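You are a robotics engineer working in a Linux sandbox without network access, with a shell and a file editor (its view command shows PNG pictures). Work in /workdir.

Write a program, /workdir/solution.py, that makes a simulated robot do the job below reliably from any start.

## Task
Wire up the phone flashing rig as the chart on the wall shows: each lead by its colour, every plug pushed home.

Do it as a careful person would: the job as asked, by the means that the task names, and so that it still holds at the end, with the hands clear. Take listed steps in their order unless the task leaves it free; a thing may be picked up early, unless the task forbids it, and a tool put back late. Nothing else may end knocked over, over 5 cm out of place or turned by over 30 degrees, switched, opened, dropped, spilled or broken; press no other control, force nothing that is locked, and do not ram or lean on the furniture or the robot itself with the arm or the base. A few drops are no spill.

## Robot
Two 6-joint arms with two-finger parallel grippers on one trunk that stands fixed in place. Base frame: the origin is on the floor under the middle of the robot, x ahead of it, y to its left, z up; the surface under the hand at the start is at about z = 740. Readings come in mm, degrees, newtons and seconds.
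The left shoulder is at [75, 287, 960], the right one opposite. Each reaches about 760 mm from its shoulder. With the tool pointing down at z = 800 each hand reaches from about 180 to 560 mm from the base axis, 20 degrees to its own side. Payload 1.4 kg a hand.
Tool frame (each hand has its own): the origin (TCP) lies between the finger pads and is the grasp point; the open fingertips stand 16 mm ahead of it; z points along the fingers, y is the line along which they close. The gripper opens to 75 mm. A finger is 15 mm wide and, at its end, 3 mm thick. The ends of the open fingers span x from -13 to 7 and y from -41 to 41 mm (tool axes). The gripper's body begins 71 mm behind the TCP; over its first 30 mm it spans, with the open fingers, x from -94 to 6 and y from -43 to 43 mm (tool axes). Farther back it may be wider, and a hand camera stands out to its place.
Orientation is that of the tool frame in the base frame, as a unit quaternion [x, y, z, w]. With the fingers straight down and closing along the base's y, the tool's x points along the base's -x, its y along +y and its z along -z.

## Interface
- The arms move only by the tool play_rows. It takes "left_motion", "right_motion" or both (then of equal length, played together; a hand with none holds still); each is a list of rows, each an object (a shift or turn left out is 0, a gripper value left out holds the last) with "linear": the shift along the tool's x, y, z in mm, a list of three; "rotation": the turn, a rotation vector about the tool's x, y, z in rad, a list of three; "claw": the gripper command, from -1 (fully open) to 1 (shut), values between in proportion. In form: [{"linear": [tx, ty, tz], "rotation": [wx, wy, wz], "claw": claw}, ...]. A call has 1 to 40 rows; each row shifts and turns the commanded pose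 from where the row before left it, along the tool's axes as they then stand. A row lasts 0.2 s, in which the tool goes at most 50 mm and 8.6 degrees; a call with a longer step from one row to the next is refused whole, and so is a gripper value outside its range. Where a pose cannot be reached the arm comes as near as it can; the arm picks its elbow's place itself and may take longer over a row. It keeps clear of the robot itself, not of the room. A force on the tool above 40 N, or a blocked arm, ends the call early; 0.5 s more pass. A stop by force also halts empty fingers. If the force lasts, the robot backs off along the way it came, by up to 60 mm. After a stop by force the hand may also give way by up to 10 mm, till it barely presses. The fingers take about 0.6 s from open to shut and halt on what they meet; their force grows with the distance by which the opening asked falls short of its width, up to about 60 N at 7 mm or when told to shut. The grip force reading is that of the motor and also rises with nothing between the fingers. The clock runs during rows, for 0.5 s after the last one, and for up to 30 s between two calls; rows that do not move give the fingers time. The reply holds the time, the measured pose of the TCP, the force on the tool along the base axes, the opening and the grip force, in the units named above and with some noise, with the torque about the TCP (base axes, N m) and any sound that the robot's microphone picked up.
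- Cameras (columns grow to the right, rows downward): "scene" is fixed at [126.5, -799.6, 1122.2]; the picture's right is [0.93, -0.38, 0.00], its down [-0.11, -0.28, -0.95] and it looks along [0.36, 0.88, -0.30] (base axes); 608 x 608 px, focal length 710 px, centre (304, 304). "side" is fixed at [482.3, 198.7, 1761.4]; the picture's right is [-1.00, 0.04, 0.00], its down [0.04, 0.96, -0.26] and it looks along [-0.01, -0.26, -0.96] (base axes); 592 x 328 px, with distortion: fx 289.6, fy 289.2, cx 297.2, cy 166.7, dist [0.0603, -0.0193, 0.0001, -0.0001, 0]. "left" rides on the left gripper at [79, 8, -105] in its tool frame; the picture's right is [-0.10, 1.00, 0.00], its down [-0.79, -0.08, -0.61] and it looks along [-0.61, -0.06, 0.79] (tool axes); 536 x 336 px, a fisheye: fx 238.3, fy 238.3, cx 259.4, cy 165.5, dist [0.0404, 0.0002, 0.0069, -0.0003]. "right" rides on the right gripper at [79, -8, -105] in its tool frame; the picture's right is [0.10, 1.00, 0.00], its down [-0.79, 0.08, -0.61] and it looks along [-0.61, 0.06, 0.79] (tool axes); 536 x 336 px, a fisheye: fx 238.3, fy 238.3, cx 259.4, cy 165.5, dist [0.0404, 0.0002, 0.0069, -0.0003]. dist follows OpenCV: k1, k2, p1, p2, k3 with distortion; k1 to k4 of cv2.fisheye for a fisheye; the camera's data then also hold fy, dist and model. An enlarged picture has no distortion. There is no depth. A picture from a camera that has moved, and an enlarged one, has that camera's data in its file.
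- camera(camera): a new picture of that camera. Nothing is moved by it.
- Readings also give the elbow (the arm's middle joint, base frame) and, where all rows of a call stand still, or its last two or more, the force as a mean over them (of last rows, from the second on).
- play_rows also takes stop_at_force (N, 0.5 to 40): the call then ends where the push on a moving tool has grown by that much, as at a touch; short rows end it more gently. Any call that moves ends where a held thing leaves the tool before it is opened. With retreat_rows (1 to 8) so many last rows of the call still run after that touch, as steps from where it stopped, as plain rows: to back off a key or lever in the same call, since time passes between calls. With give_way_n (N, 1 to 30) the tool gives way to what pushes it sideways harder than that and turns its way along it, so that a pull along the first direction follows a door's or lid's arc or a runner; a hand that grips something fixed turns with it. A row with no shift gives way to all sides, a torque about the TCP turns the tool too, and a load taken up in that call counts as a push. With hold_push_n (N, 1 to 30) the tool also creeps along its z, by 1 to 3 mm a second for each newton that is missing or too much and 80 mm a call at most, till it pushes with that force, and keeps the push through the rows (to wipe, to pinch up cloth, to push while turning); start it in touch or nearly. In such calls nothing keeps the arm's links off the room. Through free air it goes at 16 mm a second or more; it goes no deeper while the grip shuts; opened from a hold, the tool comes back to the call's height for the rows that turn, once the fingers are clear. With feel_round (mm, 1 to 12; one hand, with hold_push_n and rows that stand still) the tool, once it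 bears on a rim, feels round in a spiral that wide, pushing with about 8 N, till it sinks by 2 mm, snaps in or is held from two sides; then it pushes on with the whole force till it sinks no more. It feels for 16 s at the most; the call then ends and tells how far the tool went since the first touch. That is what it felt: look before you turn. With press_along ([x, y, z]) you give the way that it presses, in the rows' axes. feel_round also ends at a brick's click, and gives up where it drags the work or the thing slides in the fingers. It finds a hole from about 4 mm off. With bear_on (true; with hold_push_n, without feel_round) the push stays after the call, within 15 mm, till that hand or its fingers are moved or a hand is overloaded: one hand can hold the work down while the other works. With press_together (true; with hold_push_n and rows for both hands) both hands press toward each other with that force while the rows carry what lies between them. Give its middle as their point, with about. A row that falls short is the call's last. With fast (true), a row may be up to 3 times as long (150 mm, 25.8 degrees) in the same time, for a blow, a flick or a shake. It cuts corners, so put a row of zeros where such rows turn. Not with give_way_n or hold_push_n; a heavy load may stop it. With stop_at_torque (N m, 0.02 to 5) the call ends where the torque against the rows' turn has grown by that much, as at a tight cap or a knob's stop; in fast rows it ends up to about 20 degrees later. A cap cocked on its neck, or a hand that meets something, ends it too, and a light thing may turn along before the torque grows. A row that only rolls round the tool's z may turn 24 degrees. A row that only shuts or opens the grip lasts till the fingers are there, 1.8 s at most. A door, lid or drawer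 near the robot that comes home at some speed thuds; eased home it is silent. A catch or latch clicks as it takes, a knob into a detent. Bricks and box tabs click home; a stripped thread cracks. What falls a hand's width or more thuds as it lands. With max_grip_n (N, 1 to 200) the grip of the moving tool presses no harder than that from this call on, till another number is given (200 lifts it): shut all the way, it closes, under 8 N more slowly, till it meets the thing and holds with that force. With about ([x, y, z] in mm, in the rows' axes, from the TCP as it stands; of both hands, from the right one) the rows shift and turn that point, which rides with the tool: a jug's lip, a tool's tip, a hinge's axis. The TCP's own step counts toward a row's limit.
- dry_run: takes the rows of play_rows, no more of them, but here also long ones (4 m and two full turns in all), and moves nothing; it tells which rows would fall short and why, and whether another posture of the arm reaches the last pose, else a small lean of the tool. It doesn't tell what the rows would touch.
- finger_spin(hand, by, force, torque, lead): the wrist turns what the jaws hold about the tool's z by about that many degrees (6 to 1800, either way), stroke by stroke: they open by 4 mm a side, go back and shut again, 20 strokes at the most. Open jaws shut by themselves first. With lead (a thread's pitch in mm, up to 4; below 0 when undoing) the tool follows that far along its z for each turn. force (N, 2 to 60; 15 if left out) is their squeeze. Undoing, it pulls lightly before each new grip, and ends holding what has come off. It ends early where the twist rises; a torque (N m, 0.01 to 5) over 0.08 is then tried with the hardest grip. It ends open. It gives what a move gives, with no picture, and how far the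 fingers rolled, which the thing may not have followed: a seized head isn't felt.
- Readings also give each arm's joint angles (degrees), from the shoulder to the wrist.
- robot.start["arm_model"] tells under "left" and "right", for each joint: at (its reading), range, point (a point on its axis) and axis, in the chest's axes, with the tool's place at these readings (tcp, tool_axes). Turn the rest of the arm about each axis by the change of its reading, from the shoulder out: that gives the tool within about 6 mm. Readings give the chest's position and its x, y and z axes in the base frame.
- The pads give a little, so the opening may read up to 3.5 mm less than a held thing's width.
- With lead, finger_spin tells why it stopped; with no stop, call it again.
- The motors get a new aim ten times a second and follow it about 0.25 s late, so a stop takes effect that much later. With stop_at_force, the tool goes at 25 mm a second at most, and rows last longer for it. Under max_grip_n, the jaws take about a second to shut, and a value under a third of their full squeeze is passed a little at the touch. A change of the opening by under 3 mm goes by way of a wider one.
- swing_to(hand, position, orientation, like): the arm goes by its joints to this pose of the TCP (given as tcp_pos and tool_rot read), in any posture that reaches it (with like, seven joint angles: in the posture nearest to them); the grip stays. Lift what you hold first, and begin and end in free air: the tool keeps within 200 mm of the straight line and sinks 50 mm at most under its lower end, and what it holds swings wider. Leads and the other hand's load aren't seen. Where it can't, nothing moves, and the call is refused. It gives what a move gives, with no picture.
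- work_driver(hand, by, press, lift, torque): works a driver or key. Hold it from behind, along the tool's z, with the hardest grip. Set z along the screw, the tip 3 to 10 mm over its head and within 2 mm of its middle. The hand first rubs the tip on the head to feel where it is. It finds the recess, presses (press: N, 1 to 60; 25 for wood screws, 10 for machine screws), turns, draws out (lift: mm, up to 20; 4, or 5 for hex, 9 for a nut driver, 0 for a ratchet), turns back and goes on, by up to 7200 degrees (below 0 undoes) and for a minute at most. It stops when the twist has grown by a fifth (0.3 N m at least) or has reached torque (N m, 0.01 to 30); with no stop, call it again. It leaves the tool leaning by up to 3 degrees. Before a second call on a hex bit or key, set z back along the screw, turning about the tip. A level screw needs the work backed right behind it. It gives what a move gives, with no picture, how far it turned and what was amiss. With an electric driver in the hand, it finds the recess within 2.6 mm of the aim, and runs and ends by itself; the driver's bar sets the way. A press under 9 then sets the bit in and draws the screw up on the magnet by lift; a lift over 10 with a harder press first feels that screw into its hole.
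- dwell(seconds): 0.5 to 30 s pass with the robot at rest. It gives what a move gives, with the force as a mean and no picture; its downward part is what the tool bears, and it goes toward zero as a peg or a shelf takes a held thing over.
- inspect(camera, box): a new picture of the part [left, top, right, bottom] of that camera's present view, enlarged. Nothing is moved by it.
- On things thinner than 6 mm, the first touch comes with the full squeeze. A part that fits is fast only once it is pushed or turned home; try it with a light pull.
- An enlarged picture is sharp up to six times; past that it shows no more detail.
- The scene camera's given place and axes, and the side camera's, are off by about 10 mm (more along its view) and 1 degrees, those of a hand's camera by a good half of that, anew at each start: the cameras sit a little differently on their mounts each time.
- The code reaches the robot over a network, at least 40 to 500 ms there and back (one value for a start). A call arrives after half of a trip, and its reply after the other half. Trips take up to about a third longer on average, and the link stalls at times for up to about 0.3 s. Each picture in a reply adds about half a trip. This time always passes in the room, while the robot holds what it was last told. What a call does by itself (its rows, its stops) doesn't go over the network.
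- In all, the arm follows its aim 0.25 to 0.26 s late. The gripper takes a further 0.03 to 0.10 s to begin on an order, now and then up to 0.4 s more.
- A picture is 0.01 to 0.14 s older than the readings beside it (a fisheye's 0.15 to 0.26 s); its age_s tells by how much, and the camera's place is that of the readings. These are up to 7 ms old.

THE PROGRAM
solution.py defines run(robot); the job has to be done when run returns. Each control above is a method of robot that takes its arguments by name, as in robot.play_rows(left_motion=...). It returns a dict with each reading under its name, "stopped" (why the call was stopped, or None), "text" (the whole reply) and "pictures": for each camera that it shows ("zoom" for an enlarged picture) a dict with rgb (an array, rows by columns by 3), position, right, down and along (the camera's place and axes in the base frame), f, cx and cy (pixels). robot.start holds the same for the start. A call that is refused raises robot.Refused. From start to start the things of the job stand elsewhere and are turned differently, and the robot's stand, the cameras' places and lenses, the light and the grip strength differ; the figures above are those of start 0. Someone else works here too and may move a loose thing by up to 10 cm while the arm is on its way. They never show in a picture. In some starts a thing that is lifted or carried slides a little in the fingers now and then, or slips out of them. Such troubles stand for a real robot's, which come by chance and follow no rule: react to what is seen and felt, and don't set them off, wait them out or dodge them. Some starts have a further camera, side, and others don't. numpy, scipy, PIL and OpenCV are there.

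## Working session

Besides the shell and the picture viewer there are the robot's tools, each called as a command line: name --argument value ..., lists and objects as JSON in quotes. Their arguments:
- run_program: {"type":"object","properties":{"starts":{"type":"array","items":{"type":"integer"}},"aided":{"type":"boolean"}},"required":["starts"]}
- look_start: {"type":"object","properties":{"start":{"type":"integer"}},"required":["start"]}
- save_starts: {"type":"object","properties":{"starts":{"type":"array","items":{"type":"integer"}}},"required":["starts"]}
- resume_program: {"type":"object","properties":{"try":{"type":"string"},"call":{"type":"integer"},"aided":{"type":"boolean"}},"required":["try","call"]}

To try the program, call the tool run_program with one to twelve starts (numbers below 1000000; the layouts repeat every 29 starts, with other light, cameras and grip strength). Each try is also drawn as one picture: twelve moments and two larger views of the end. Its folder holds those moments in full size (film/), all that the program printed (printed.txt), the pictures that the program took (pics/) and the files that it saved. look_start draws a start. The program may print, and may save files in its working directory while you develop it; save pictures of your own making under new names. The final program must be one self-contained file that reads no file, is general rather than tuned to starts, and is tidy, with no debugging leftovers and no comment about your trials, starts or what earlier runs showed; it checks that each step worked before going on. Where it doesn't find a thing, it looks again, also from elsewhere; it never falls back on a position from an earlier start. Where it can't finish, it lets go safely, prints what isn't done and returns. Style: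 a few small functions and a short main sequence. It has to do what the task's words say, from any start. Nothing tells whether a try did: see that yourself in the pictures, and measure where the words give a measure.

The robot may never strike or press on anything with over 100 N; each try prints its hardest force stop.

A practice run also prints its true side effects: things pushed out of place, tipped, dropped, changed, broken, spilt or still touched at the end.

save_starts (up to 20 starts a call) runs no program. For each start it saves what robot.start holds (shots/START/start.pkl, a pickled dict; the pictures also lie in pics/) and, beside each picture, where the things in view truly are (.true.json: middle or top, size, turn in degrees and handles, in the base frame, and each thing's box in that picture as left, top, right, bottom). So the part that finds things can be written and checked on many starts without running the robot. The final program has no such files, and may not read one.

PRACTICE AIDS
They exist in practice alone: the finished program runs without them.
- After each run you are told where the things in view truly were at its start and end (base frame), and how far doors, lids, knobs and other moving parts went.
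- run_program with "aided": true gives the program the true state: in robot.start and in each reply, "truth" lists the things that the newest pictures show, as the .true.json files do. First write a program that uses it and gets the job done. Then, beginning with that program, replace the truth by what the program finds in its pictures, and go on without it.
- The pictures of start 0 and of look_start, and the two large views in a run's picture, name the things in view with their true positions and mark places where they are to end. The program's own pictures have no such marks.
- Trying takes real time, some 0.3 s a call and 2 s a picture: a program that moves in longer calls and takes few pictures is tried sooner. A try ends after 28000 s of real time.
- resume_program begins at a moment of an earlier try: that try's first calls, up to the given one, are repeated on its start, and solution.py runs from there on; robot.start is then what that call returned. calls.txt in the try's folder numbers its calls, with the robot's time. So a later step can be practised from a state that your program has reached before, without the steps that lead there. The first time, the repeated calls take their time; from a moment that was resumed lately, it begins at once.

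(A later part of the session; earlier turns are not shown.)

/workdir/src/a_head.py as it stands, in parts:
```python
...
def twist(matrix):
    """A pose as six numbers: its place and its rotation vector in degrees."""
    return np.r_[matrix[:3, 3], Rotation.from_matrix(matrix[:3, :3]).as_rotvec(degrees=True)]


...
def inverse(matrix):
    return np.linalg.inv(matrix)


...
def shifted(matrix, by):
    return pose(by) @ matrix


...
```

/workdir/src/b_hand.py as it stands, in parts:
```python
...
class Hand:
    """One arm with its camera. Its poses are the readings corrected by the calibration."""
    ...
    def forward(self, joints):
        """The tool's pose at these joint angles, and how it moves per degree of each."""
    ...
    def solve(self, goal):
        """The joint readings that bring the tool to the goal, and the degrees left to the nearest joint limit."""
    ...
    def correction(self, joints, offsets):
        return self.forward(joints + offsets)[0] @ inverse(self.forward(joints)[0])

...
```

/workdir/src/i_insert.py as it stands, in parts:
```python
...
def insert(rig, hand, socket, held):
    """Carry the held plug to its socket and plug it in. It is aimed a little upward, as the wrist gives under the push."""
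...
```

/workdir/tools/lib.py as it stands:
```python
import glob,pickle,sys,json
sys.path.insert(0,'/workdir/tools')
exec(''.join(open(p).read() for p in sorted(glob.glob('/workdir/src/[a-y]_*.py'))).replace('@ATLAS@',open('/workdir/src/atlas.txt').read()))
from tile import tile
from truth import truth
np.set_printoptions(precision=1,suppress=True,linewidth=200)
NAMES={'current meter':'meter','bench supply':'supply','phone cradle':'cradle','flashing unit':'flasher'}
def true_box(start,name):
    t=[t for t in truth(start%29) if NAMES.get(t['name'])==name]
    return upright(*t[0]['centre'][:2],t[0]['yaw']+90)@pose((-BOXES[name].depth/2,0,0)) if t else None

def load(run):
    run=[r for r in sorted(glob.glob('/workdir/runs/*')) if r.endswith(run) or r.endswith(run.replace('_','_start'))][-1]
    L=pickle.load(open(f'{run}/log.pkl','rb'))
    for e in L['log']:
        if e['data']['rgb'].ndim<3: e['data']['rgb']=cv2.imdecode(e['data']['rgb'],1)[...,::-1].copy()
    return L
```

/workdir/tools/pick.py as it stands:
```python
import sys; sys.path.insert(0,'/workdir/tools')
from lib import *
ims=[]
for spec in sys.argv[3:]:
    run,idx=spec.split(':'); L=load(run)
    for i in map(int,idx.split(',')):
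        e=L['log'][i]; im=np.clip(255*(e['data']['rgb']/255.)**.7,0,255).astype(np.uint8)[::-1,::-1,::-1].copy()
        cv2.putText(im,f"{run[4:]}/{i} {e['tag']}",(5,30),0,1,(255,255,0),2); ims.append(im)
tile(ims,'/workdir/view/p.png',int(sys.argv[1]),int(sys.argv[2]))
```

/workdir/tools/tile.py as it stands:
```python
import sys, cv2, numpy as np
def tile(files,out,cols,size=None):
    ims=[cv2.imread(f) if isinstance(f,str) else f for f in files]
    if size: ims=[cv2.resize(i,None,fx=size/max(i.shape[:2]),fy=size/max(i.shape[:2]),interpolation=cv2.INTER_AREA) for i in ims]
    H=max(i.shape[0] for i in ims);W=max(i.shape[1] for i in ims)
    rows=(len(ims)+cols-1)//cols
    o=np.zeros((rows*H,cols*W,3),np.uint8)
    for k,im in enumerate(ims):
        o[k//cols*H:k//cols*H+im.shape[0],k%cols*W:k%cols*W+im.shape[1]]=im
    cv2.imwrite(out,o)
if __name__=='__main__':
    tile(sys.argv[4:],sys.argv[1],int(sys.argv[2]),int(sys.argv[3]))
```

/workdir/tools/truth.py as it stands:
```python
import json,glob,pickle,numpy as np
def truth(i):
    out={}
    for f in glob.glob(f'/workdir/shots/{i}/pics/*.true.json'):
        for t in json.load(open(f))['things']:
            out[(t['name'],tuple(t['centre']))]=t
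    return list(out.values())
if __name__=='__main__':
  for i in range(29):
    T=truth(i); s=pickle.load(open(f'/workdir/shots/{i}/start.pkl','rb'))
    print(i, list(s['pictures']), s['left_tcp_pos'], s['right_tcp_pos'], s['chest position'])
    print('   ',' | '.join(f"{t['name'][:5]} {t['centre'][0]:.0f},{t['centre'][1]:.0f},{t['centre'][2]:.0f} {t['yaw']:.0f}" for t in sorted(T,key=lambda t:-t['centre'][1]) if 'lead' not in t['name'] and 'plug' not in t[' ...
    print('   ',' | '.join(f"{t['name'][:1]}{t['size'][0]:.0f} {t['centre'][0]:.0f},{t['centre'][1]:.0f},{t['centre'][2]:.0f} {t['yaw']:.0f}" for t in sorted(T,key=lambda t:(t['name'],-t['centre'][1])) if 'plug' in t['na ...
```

```bash
cd /workdir; grep -h -B6 STOP runs/016_start6/notes.txt runs/016_start15/notes.txt | cut -c1-260; grep -h STOP runs/016*/notes.txt | wc -l; cat > /tmp/j.py <<'E'
import sys; sys.path.insert(0,'/workdir/tools')
from lib import *
class R: pass
for run in ('016_6','016_15','016_7','016_0'):
    L=load(run); r=R(); r.start=L['start']; H={s:Hand(r,s) for s in ('left','right')}
    if run=='016_6': print(H['left'].limits.T, H['right'].limits.T)
    for i,e in enumerate(L['log']):
        if e['tag'] in('down',) or (e['tag']=='held' and run in('016_7',)):
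            J=H[e['side']].forward(e['joints'])[1].copy(); J[:3]*=.0573
            G=np.linalg.inv(J.T)[:3]@np.diag([1,1,1,.3,.3,.3])
            print(run,i,e['call'],e['tag'],e['side'],e['true'][:3,3],e['joints'],'gain',np.linalg.norm(G,2).round(1))
E
python3 /tmp/j.py
```

```text
[cp597] [132 examine] examine left [(0.89, 17)] [480.2  90.6 745.2  -0.7   0.8  63.9]
way ('right', (45, 0, 0, 0)) clutter 8
no relay 9 12
[133 high] [134 low] found [ 8.6  3.7 -0.2] guess [478.3  94.4 748.3] fit [479.2  91.4 748.3  -0.9   2.5  63.5] 0.81
down [-0.7 -0.1  2.3  0.2 -0.4 -0.2] [-0.6, -0.4, 0.9]
[135 down] gap 16.2 17
STOP 619 stopped in row 1 (right hand): the force on the tool passed its limit at 40 N (the readings are from after the stop); the commanded pose is now the measured one
--
===== supply USB t=975.0 real=1671 cpu=112
[cp624] [137 examine] examine left [(0.79, 17)] [488.1 110.3 745.2  -0.6   0.3  65. ]
way ('right', (45, 0, 0, 0)) clutter 11
relay right 17 [ 0.  0.  0.  0.  0. -0.] Grasp(tilt=45, skew=-10, lean=0, flipped=0) to [448.1  90.3 745.2   0.    0.   40. ]
down [-1.2 -0.5 -0.7 -0.4 -0.3  0.1] [-3.3, -3.9, 4.6]
[138 down] gap 15.9 17
STOP 643 stopped in row 2 (right hand): the force on the tool passed its limit at 40 N (the readings are from after the stop); the commanded pose is now the measured one
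--
bear 0 [-7.4, 0.9, 5.6] -4.74 False
after [-18.5  -1.3  -0.5  -0.1  -0.6  -0.1] [-7.4, 0.9, 5.6] 9.6
[32 failed] panel None 0
[34 held] held [-0.   0.8  0.7  0.  -0.5 -0. ] 0.67
trouble in insert the left hand is held back 9.6 [-18.8, -2.1, 17.4]
[35 trouble] HEARD 106 pop
STOP 108 stopped in row 5 (left hand): the force on the tool passed its limit at 40 N (the readings are from after the stop); the commanded pose is now the measured one
--
===== cradle BATTERY t=760.6 real=1387 cpu=104
[cp472] [117 examine] examine right [(0.79, 11)] [ 367.  -195.1  745.1    0.2   -0.6  -72.6]
way ('left', (45, 0, 0, 0)) clutter 47
relay left 4.5 [-38.    0.   -2.9   0.    0.    0. ] Grasp(tilt=45, skew=0, lean=0, flipped=0) to [ 387.  -175.1  745.1    0.     0.   -72.6]
down [-2.6  0.3 -1.7  0.2 -0.4  0.1] [-2.8, 4.6, 6.3]
[118 down] gap 1.0 4.5
STOP 491 stopped in row 2 (left hand): the force on the tool passed its limit at 40 N (the readings are from after the stop); the commanded pose is now the measured one
5
[[-148.  -88.    2.  -88.    2. -118.]
 [ 173.  118.  175.   88.  178.  118.]] [[-148.  -88.    2.  -88.    2. -118.]
 [ 173.  118.  175.   88.  178.  118.]]
016_6 26 69 down left [548.4 289.9 753.8] [ 11.1  51.9  87.9  22.9 133.5  66.3] gain 7.4
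016_6 35 114 down left [ 486.7 -133.1  759. ] [ 42.6  61.2  72.9   3.   71.2 -36.4] gain 8.9
016_6 40 143 down left [ 476.8 -133.6  758.2] [ 41.1  64.3  64.6  13.4  64.7 -29.5] gain 10.2
016_6 50 191 down right [ 486.3 -387.3  757.9] [  0.2  41.  109.7  10.4 132.2  81.6] gain 6.1
016_6 61 246 down right [472.7  67.8 762.3] [ 40.7  49.7  96.7 -13.6  75.8 -29.9] gain 6.6
016_6 66 273 down right [471.9  67.5 760.7] [ 40.8  49.9  96.2 -12.8  76.  -29.8] gain 6.7
016_6 71 296 down right [470.7  65.3 760.2] [ 40.4  49.7  96.6 -12.4  74.8 -30.6] gain 6.7
016_6 74 320 down right [474.5 126.2 757.7] [ 43.   59.6  75.5   0.5  71.6 -17.9] gain 8.5
016_6 77 344 down right [474.4 117.8 757.4] [ 40.7  60.7  72.7   6.1  62.9 -28.7] gain 8.9
016_6 80 369 down right [469.7 101.6 757.6] [ 40.1  56.6  81.9  -1.   64.6 -26.5] gain 7.8
016_6 85 396 down right [ 413.  -293.6  757.4] [ 15.9  38.7 112.3  32.6 133.6  96.4] gain 6.0
016_6 93 440 down right [ 418.1 -352.8  754.7] [  6.   36.1 118.2  18.5 133.2  80.7] gain 5.8
016_6 98 467 down right [ 386.5 -397.2  755.2] [ -1.5  32.  126.3  11.7 132.6  77.1] gain 5.6
016_6 108 516 down right [316.2 -65.5 755.9] [ 31.1  27.1 139.9 -18.2  52.5 -46.7] gain 5.4
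016_6 113 541 down right [319.1 -72.3 756. ] [ 30.1  26.7 140.9 -19.4  53.1 -45.4] gain 5.4
016_6 135 617 down right [468.2  69.  757.8] [ 38.9  51.4  92.5  -8.2  70.8 -19.4] gain 6.9
016_6 138 637 down right [476.2  86.4 757.2] [ 41.2  53.8  88.1  -7.7  77.7 -11.1] gain 7.3
016_6 141 661 down right [406.1  28.7 756.5] [ 41.1  40.3 116.7 -22.5  76.4 -12.9] gain 5.7
016_6 144 685 down right [404.2  61.8 757.6] [ 45.9  42.8 111.3 -20.6  83.8  -5.6] gain 5.9
016_6 149 712 down left [436.2 134.6 754.5] [ 36.   50.2  90.4  47.7 135.7 102.3] gain 7.2
016_15 26 64 down left [476.3 349.6 757.8] [  3.9  44.1 103.2  27.5 133.   76.6] gain 6.4
016_15 61 189 down left [459.5 -47.1 760.6] [ 35.4  48.5 100.1  -5.7  64.1 -43.2] gain 6.4
016_15 75 261 down right [ 430.  -274.9  754.6] [ 19.4  43.  104.8  39.8 136.4 103.3] gain 6.4
016_15 85 314 down right [422.6 161.1 759.9] [52.5 56.5 81.7 -3.  84.8 -4.4] gain 7.8
016_15 95 364 down left [388.4 280.9 757.2] [ 17.   40.6 111.   47.  131.8 110.3] gain 6.1
016_15 106 416 down left [389.2 283.4 756.8] [ 17.2  35.2 121.1  30.  134.   93.4] gain 5.8
016_15 115 464 down right [363.  222.4 760.9] [61.3 59.5 75.4 -0.5 88.4 -0.7] gain 8.5
016_15 118 486 down left [ 348.  -133.5  758.6] [ 52.1  47.  103.6 -10.8  74.9 -14.4] gain 6.3
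016_15 123 511 down left [ 380.8 -152.3  759.2] [ 50.2  52.6  91.5  -3.6  73.2 -16.4] gain 7.0
016_15 133 555 down right [ 282.8 -238.9  756.2] [ 33.8  22.5 140.1  28.5 127.9 111.9] gain 5.8
016_15 141 600 down right [291.1  45.1 757.7] [ 52.4  32.7 132.1 -26.9  71.4 -19.1] gain 5.4
016_15 146 624 down right [284.8  68.1 758.7] [ 57.3  33.8 129.  -26.5  79.8  -9.6] gain 5.4
016_15 166 697 down right [396.9 222.  760.5] [58.3 63.4 67.7  3.2 87.  -1.8] gain 9.6
016_15 171 725 down left [420.4 270.9 756.1] [ 15.6  30.4 134.3  -8.2 126.5  49.4] gain 5.4
016_7 27 66 down left [505.  199.3 754.9] [ 22.9  55.   81.4  48.8 137.9  89. ] gain 8.0
016_7 31 81 held left [515.2 221.5 783. ] [ 11.   33.6 124.3 -20.5 100.1   4.9] gain 5.5
016_7 35 108 held left [514.2 219.5 780.1] [ 11.4  34.  124.1 -20.4 100.4   5.3] gain 5.5
016_7 42 150 down left [ 468.6 -204.9  764.1] [ 46.1  76.9  39.5  27.2  70.2 -25.8] gain 19.6
016_7 46 166 held left [466.   41.  783.2] [ 39.9  40.  107.8   1.1 125.9  35.5] gain 6.1
016_7 52 203 down right [ 478.2 -343.8  755. ] [  8.4  48.2  93.8  38.6 135.   93.5] gain 7.0
016_7 56 216 held right [ 481.3 -293.7  787.4] [  6.4  26.7 134.2 -28.2 100.1  12.6] gain 5.4
016_7 62 253 down right [467.6 121.8 755.5] [ 42.4  62.8  67.8  13.9  59.3 -33.4] gain 9.6
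016_7 66 266 held right [475.4 -32.5 785.2] [ 41.   38.7 110.9 -13.2 113.   25.9] gain 5.9
016_7 72 306 down left [422.2 275.9 754.6] [ 16.6  43.7 104.6  47.3 136.9 104.2] gain 6.4
016_7 76 318 held left [513.4 158.5 781.8] [ 20.1  35.9 119.3 -16.4 106.3  11.3] gain 5.6
016_7 82 359 down left [ 489.6 -178.   760.2] [ 44.5  71.6  51.7  17.9  78.5 -15.9] gain 13.4
016_7 86 371 held left [ 477.1 -125.9  776.6] [ 51.2  63.1  63.7  22.7 125.5  37.3] gain 10.4
016_7 93 410 down right [ 334.  -310.9  755. ] [ 18.5  28.7 132.8  25.7 134.5 104. ] gain 5.7
016_7 98 438 down right [ 362.4 -383.2  755.2] [  3.4  30.2 129.9  16.7 135.4  89.3] gain 5.7
016_7 102 451 held right [ 466.4 -360.5  785.6] [ -5.5  25.6 137.7 -31.5  91.6   4.2] gain 5.4
016_7 108 485 down right [415.4  70.9 759.1] [ 46.   44.7 107.2 -17.5  78.3  -9. ] gain 6.1
016_7 112 505 held right [ 476.9 -193.1  813.6] [ 22.2  23.5 128.4 -16.6 108.   19.3] gain 5.4
016_7 119 544 down right [402.7  40.1 763.5] [ 42.2  40.2 115.1 -19.5  69.6 -18. ] gain 5.8
016_7 122 567 down right [372.5 -26.8 754.9] [ 35.7  34.1 128.  -19.8  62.  -28.5] gain 5.4
016_7 127 596 down right [362.   34.8 755.1] [ 42.2  39.7 114.7  -8.3  58.1 -35.2] gain 5.8
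016_7 131 609 held right [ 476.3 -186.4  813.6] [ 22.8  23.7 128.4 -17.  107.6  19.8] gain 5.4
016_7 162 766 down right [469.5  23.3 761.1] [ 34.4  48.1  97.4  -4.4  62.1 -27. ] gain 6.6
016_0 26 64 down left [392.  242.  754.8] [ 25.4  41.7 107.3  43.6 131.4 110.9] gain 6.2
016_0 39 124 down left [ 422.5 -169.3  758. ] [ 50.   59.3  75.2  -0.5  70.7 -21.8] gain 8.6
016_0 49 167 down right [ 391.5 -329.3  755.1] [  8.8  38.9 113.2  38.6 133.4 107.2] gain 6.0
016_0 59 215 down right [415.8 149.3 761.2] [ 46.6  55.8  82.7  -0.6  69.7 -19.8] gain 7.7
016_0 73 289 down left [317.3 327.2 755.4] [ 14.4  28.4 133.2  27.2 132.5 105.7] gain 5.7
016_0 89 355 down right [ 275.6 -237.8  760.2] [ 29.9  29.8 128.8  43.9 123.  110. ] gain 5.6
016_0 97 402 down right [298.   34.  760.7] [ 43.8  33.9 125.8 -13.1  55.2 -40. ] gain 5.5
016_0 100 424 down right [298.2  -4.9 757.9] [ 39.9  30.4 134.1 -18.1  56.2 -38. ] gain 5.4
016_0 103 447 down right [299.3  -5.7 758.1] [ 40.5  29.9 135.6 -20.9  58.6 -35.4] gain 5.4
016_0 124 523 down right [302.5  -5.9 758.1] [ 39.4  30.6 133.5 -17.5  56.1 -39.2] gain 5.4
016_0 127 545 down right [301.8  -7.4 757.8] [ 39.1  30.6 133.3 -16.5  55.6 -39.5] gain 5.4
016_0 130 565 down right [305.3  -7.8 757.8] [ 38.8  30.8 132.9 -16.6  55.8 -39.3] gain 5.4
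016_0 151 643 down right [297.3  -0.4 757.9] [ 40.   31.3 131.1 -13.1  54.2 -42.9] gain 5.4
016_0 156 671 down right [303.6  93.2 761.7] [ 47.3  45.1 100.2  13.4  48.5 -58.5] gain 6.5
```

```bash
cd /workdir; cat > /tmp/j.py <<'E'
import sys; sys.path.insert(0,'/workdir/tools')
from lib import *
class R: pass
for run,i in (('016_6',135),('016_6',138),('016_15',118)):
    L=load(run); r=R(); r.start=L['start']; e=L['log'][i]; h=Hand(r,e['side']); h.mount,h.offsets=L['cal'][e['side']=='right']
    g=shifted(e['true'],(0,0,40))
    print(e['joints'],h.solve(g),h.offsets, twist(inverse(h.correction(h.solve(g)[0],h.offsets))@g@inverse(e['tool'])))
    print(np.array(h.solve(g)[0]), (inverse(h.correction(h.solve(g)[0],h.offsets))@g)[:3,3]-e['tool'][:3,3])
E
python3 /tmp/j.py; sed -n 616,624p runs/016_start6/calls.txt; grep -A3 "STOP 619" runs/016_start6/notes.txt | cut -c1-200; python3 tools/pick.py 3 500 016_6:132,135,138 016_15:117,118,119
```

```text
[ 38.9  51.4  92.5  -8.2  70.8 -19.4] (array([ 38.9,  46. ,  91.9,  -2. ,  70.9, -19.3]), np.float64(68.85904720470087)) [-0.6  0.2 -0.   1.3  1.7  0.8] [-0.2 -0.  40.   0.   0.  -0. ]
[ 38.9  46.   91.9  -2.   70.9 -19.3] [-0.1 -0.1 40. ]
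[ 41.2  53.8  88.1  -7.7  77.7 -11.1] (array([ 41.2,  48.5,  87.5,  -1.8,  77.7, -11.1]), np.float64(69.4698070868295)) [-0.6  0.2 -0.   1.3  1.7  0.8] [-0.1 -0.1 40.  -0.  -0.  -0. ]
[ 41.2  48.5  87.5  -1.8  77.7 -11.1] [-0.1 -0.1 40. ]
[ 52.1  47.  103.6 -10.8  74.9 -14.4] (array([ 52.1,  41.2, 102.7,  -4. ,  74.8, -14.5]), np.float64(72.25037462672496)) [ 1.  -0.6 -0.1 -2.8  1.2  0.5] [ 0.2 -0.4 40.  -0.   0.   0. ]
[ 52.1  41.2 102.7  -4.   74.8 -14.5] [ 0.3 -0.4 40. ]
616 962.4 s play_rows
617 962.6 s inspect
618 964.3 s play_rows
619 965.1 s play_rows
620 966.3 s play_rows
621 967.4 s play_rows
622 968.7 s play_rows
623 970.7 s play_rows
624 975.0 s play_rows
STOP 619 stopped in row 1 (right hand): the force on the tool passed its limit at 40 N (the readings are from after the stop); the commanded pose is now the measured one
TROUBLE the right hand was stopped: stopped in row 1 (right hand): the force on the tool passed its limit at 40 N (the readings are from after the stop); the commanded pose is now the measured one
===== supply USB t=975.0 real=1671 cpu=112
[cp624] [137 examine] examine left [(0.79, 17)] [488.1 110.3 745.2  -0.6   0.3  65. ]
```

View /workdir/view/p.png

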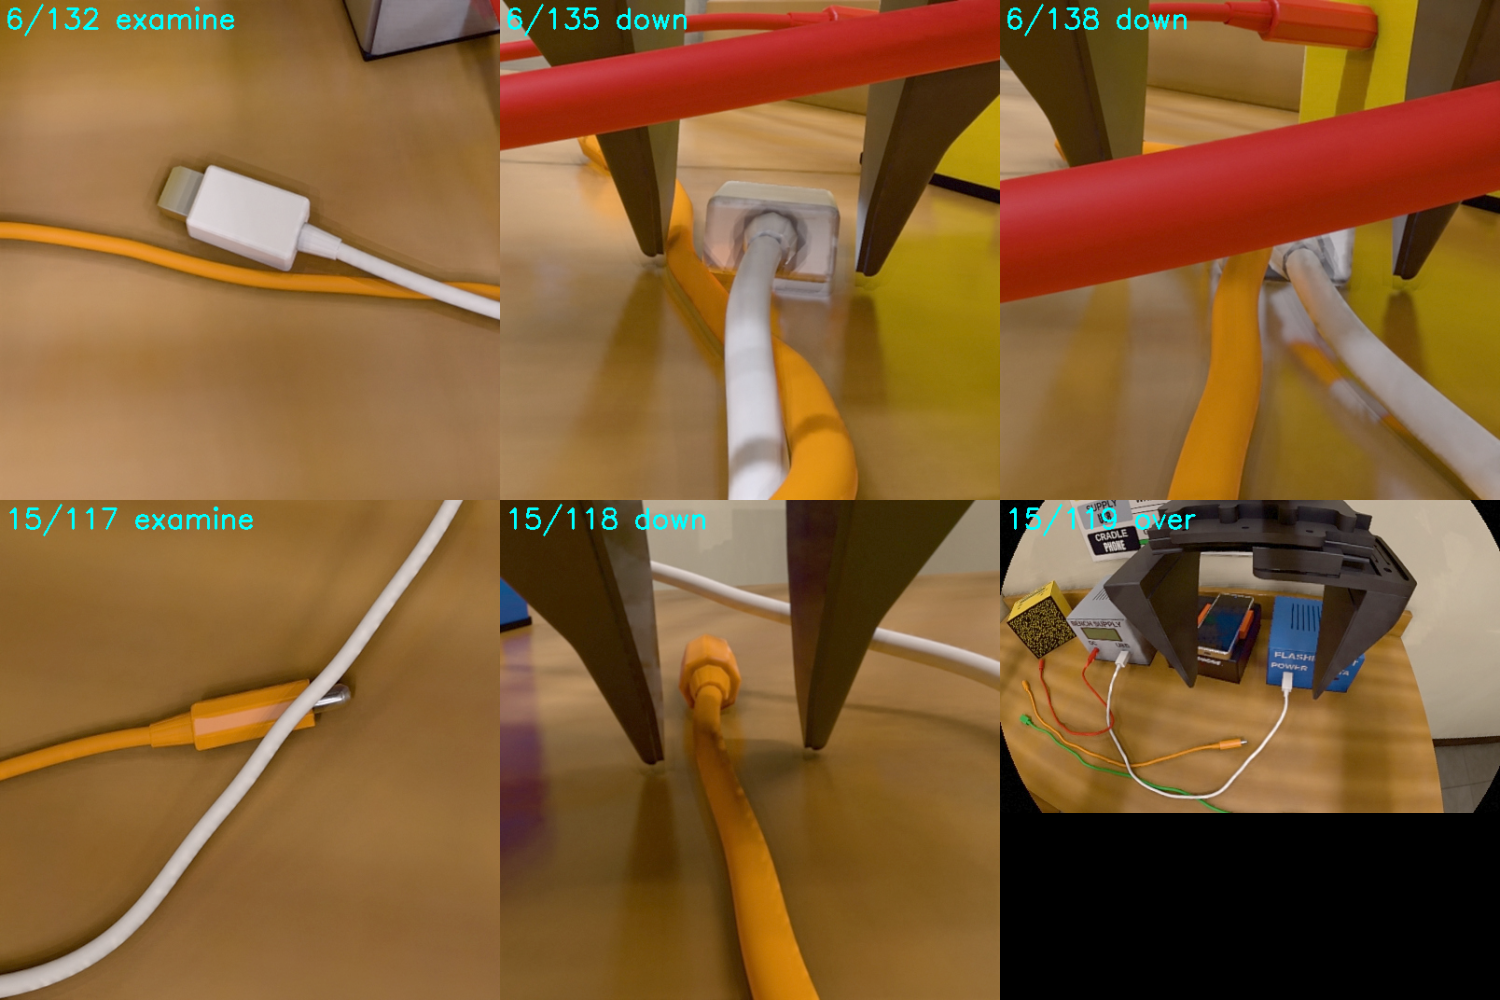

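```bash
cd /workdir; for d in runs/016*; do echo "## $d"; grep -E "TROUBLE|refound|HEARD|=====" $d/notes.txt | sed -e 's/\[[^]]*\] //g; s/real.*//; s/===== [a-z]* //; s/TROUBLE/!/' | cut -c1-70 | tr '\n' '|'; echo; done; grep -h "^seat\|\] seat" runs/016*/notes.txt | cut -c1-120
```

```text
## runs/016_start0
IN t=131.0 |DC t=189.8 |POWER t=271.5 |USB t=332.4 |OUT t=453.7 |BATTERY t=518.8 |! its plug lies out of reach|BATTERY t=554.5 |! its plug lies out of reach|BATTERY t=568.1 |! its plug lies out of reach|DATA t=581.7 |PHONE t=642.8 |! the fingers did not shut on it as they should|PHONE t=684.3 |! the fingers did not shut on it as they should|PHONE t=720.9 |! the fingers did not shut on it as they should|t=758.7 |BATTERY t=797.2 |! its plug lies out of reach|BATTERY t=815.7 |! its plug lies out of reach|BATTERY t=838.1 |! its plug lies out of reach|PHONE t=852.0 |! the fingers did not shut on it as they should|PHONE t=889.1 |! the fingers did not shut on it as they should|PHONE t=925.8 |! the fingers did not shut on it as they should|t=960.3 |BATTERY t=999.6 |! its plug lies out of reach|BATTERY t=1017.9 |! its plug lies out of reach|BATTERY t=1031.2 |! its plug lies out of reach|PHONE t=1051.3 |
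## runs/016_start1
IN t=122.4 |HEARD 111 pop|! the left hand is held back|IN t=201.3 |refound None|! the socket cannot be seen|IN t=253.4 |! the left hand is held back|DC t=297.8 |POWER t=354.9 |USB t=416.4 |OUT t=492.8 |refound None|! the socket cannot be seen|OUT t=590.1 |refound None|! the socket cannot be seen|OUT t=641.5 |refound None|! the socket cannot be seen|BATTERY t=733.6 |DATA t=881.1 |PHONE t=1028.7 |! the fingers did not shut on it as they should|PHONE t=1064.9 |
## runs/016_start12
IN t=122.6 |DC t=182.7 |POWER t=318.8 |USB t=377.6 |OUT t=494.7 |BATTERY t=560.0 |DATA t=622.8 |PHONE t=694.7 |t=762.7 |
## runs/016_start15
IN t=133.8 |HEARD 106 pop|! the left hand was stopped: stopped in row 5 (left hand): the force o|IN t=218.7 |! its plug was not found|IN t=266.8 |! its plug was not found|DC t=310.8 |POWER t=419.3 |USB t=494.2 |HEARD 322 thud|OUT t=574.9 |refound None|! the socket cannot be seen|OUT t=651.1 |refound None|! the socket cannot be seen|OUT t=721.2 |! the fingers did not shut on it as they should|BATTERY t=760.6 |! the left hand was stopped: stopped in row 2 (left hand): the force o|BATTERY t=800.4 |DATA t=860.0 |PHONE t=926.9 |t=1033.4 |IN t=1073.8 |refound None|HEARD 735 thud|
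## runs/016_start20
IN t=127.2 |HEARD 86 snap|HEARD 113 pop|! the left hand is held back|IN t=220.4 |! the left hand is held back|IN t=243.8 |! the fingers did not shut on it as they should|DC t=275.3 |POWER t=392.2 |HEARD 296 pop|HEARD 323 pop|! the right hand is held back|POWER t=506.4 |! its plug was not found|POWER t=583.5 |! its plug was not found|USB t=650.0 |! the plug would not go home|USB t=858.4 |! the plug would not go home|USB t=1043.9 |
## runs/016_start26
IN t=131.6 |DC t=195.5 |! the plug would not go home|DC t=403.5 |! the fingers did not shut on it as they should|DC t=446.4 |! the fingers did not shut on it as they should|POWER t=488.2 |USB t=615.9 |OUT t=685.0 |BATTERY t=750.6 |DATA t=828.7 |PHONE t=900.2 |! the fingers did not shut on it as they should|PHONE t=946.7 |t=1021.0 |DC t=1070.6 |HEARD 707 pop, pop, pop|
## runs/016_start6
IN t=132.0 |DC t=190.6 |POWER t=304.9 |USB t=370.8 |! the fingers did not shut on it as they should|USB t=425.9 |! the fingers did not shut on it as they should|USB t=466.3 |! the fingers did not shut on it as they should|OUT t=502.8 |! the fingers did not shut on it as they should|OUT t=541.6 |! the fingers did not shut on it as they should|OUT t=580.8 |! the fingers did not shut on it as they should|BATTERY t=620.5 |DATA t=690.6 |PHONE t=784.2 |t=893.7 |USB t=932.9 |! the right hand was stopped: stopped in row 1 (right hand): the force|USB t=975.0 |! the right hand was stopped: stopped in row 2 (right hand): the force|USB t=1015.1 |! the fingers did not shut on it as they should|OUT t=1051.6 |
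## runs/016_start7
IN t=130.4 |DC t=239.3 |POWER t=316.4 |USB t=382.8 |HEARD 277 snap|OUT t=466.8 |BATTERY t=531.9 |DATA t=604.3 |PHONE t=710.8 |! the socket cannot be seen|PHONE t=785.5 |! the fingers did not shut on it as they should|PHONE t=826.0 |t=930.2 |IN t=1049.3 |! the plug no longer shows where it lay|IN t=1069.9 |! the plug no longer shows where it lay|IN t=1090.3 |! the plug no longer shows where it lay|
[105 seat] seat flasher DATA [-1.1  0.2  0.2  0.  -0.8 -0.3] 0.91
[107 seat] seat flasher POWER [-1.6  0.   0.5  0.1 -1.9 -0.8] 0.9
[109 seat] seat supply USB [-0.8  0.4  0.1  0.  -0.2  0.3] 0.85
[111 seat] seat supply DC [-0.3  0.  -0.  -0.3 -0.2  0.7] 0.87
[113 seat] seat meter OUT [-0.4 -0.1  0.  -0.1 -0.1 -0.5] 0.87
[115 seat] seat meter IN [-0.3 -0.  -0.3 -0.4  0.3 -0.3] 0.6
[132 seat] seat flasher DATA [-1.1  0.2  0.2  0.  -0.9 -0.5] 0.91
[134 seat] seat flasher POWER [-1.5  0.1  0.5  0.1 -2.  -0.8] 0.9
[136 seat] seat supply USB [-0.9  0.4  0.1 -0.  -0.3 -0. ] 0.85
[138 seat] seat supply DC [-0.3  0.1 -0.  -0.3 -0.2  0.8] 0.89
[140 seat] seat meter OUT [-0.4  0.2 -0.  -0.  -0.1 -0.6] 0.87
[142 seat] seat meter IN [-0.2 -0.1 -0.2 -0.4  0.3 -0.3] 0.6
[114 seat] seat flasher DATA [-2.9  0.1  0.5  0.3 -2.  -0.4] 0.91
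[116 seat] seat flasher POWER [-2.2  0.1  0.5  0.3 -1.8 -1.3] 0.9
[118 seat] seat cradle PHONE [-1.6  0.3 -0.2  0.2  0.1 -1.7] 0.9
[120 seat] seat cradle BATTERY [-0.1  0.2  0.2  0.1 -0.8 -0.7] 0.9
[122 seat] seat supply USB [-4.2 -0.2  0.6 -0.3 -1.6  6.1] 0.91
[124 seat] seat supply DC [ 0.4 -0.  -0.1 -0.4 -0.   0.2] 0.89
[126 seat] seat meter OUT [-0.5  0.2 -0.  -0.3 -0.2  0. ] 0.86
[128 seat] seat meter IN [-0.5 -0.2 -0.2 -0.4  0.  -1.4] 0.64
[153 seat] seat flasher DATA [-0.4  0.3 -0.1 -0.1  0.5 -0.1] 0.91
[155 seat] seat flasher POWER [-0.8  0.2  0.4 -0.  -1.3 -0.3] 0.89
[157 seat] seat cradle PHONE [-1.1  0.2  0.  -0.2 -0.4  2.6] 0.9
[159 seat] seat cradle BATTERY [-0.2  0.1  0.3 -0.1 -1.  -0.8] 0.9
[161 seat] seat supply USB [-2.1  0.2  0.3 -0.3 -0.5  2.7] 0.82
[163 seat] seat supply DC [-0.2  0.  -0.1 -0.2  0.1  1.4] 0.89
[127 seat] seat flasher DATA [-0.5  0.3 -0.1 -0.2  0.6 -0.6] 0.91
[129 seat] seat flasher POWER [-1.4  0.4  0.1 -0.3 -1.1 -5.4] 0.82
[131 seat] seat cradle PHONE [-2.9  0.2  0.3  0.4 -1.2 -1.3] 0.89
[133 seat] seat cradle BATTERY [-1.4  0.1  0.5 -0.1 -1.6 -0.4] 0.85
[135 seat] seat supply USB [-1.3 -0.   0.3  0.  -0.7 -0.5] 0.73
[137 seat] seat meter OUT [-1.1  0.   0.2  0.  -0.6  0.4] 0.87
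[139 seat] seat meter IN [-1.2  0.1 -0.2 -0.4  0.2  1.3] 0.63
[120 seat] seat flasher DATA [-0.9 -0.1  0.2  0.1 -0.6 -0. ] 0.92
[122 seat] seat flasher POWER [-1.1 -0.1  0.4  0.1 -1.5 -0.9] 0.89
[124 seat] seat cradle PHONE [-1.1  0.2  0.1 -0.2 -0.7  1. ] 0.9
[126 seat] seat cradle BATTERY [-1.5 -0.   0.5  0.  -1.8  1.4] 0.83
[128 seat] seat supply DC [ 0.4  0.1 -0.2  0.   0.6 -2.3] 0.88
[130 seat] seat meter IN [ 0.3  0.1 -0.3 -0.1  0.7 -0.3] 0.75
[134 seat] seat flasher DATA [-1.4  0.1  0.1  0.5 -0.7 -1.2] 0.88
[136 seat] seat flasher POWER [-1.   0.2  0.3  0.2 -1.2  0.2] 0.9
[138 seat] seat cradle PHONE [-0.1  0.2 -0.5  0.   1.7  0. ] 0.9
```

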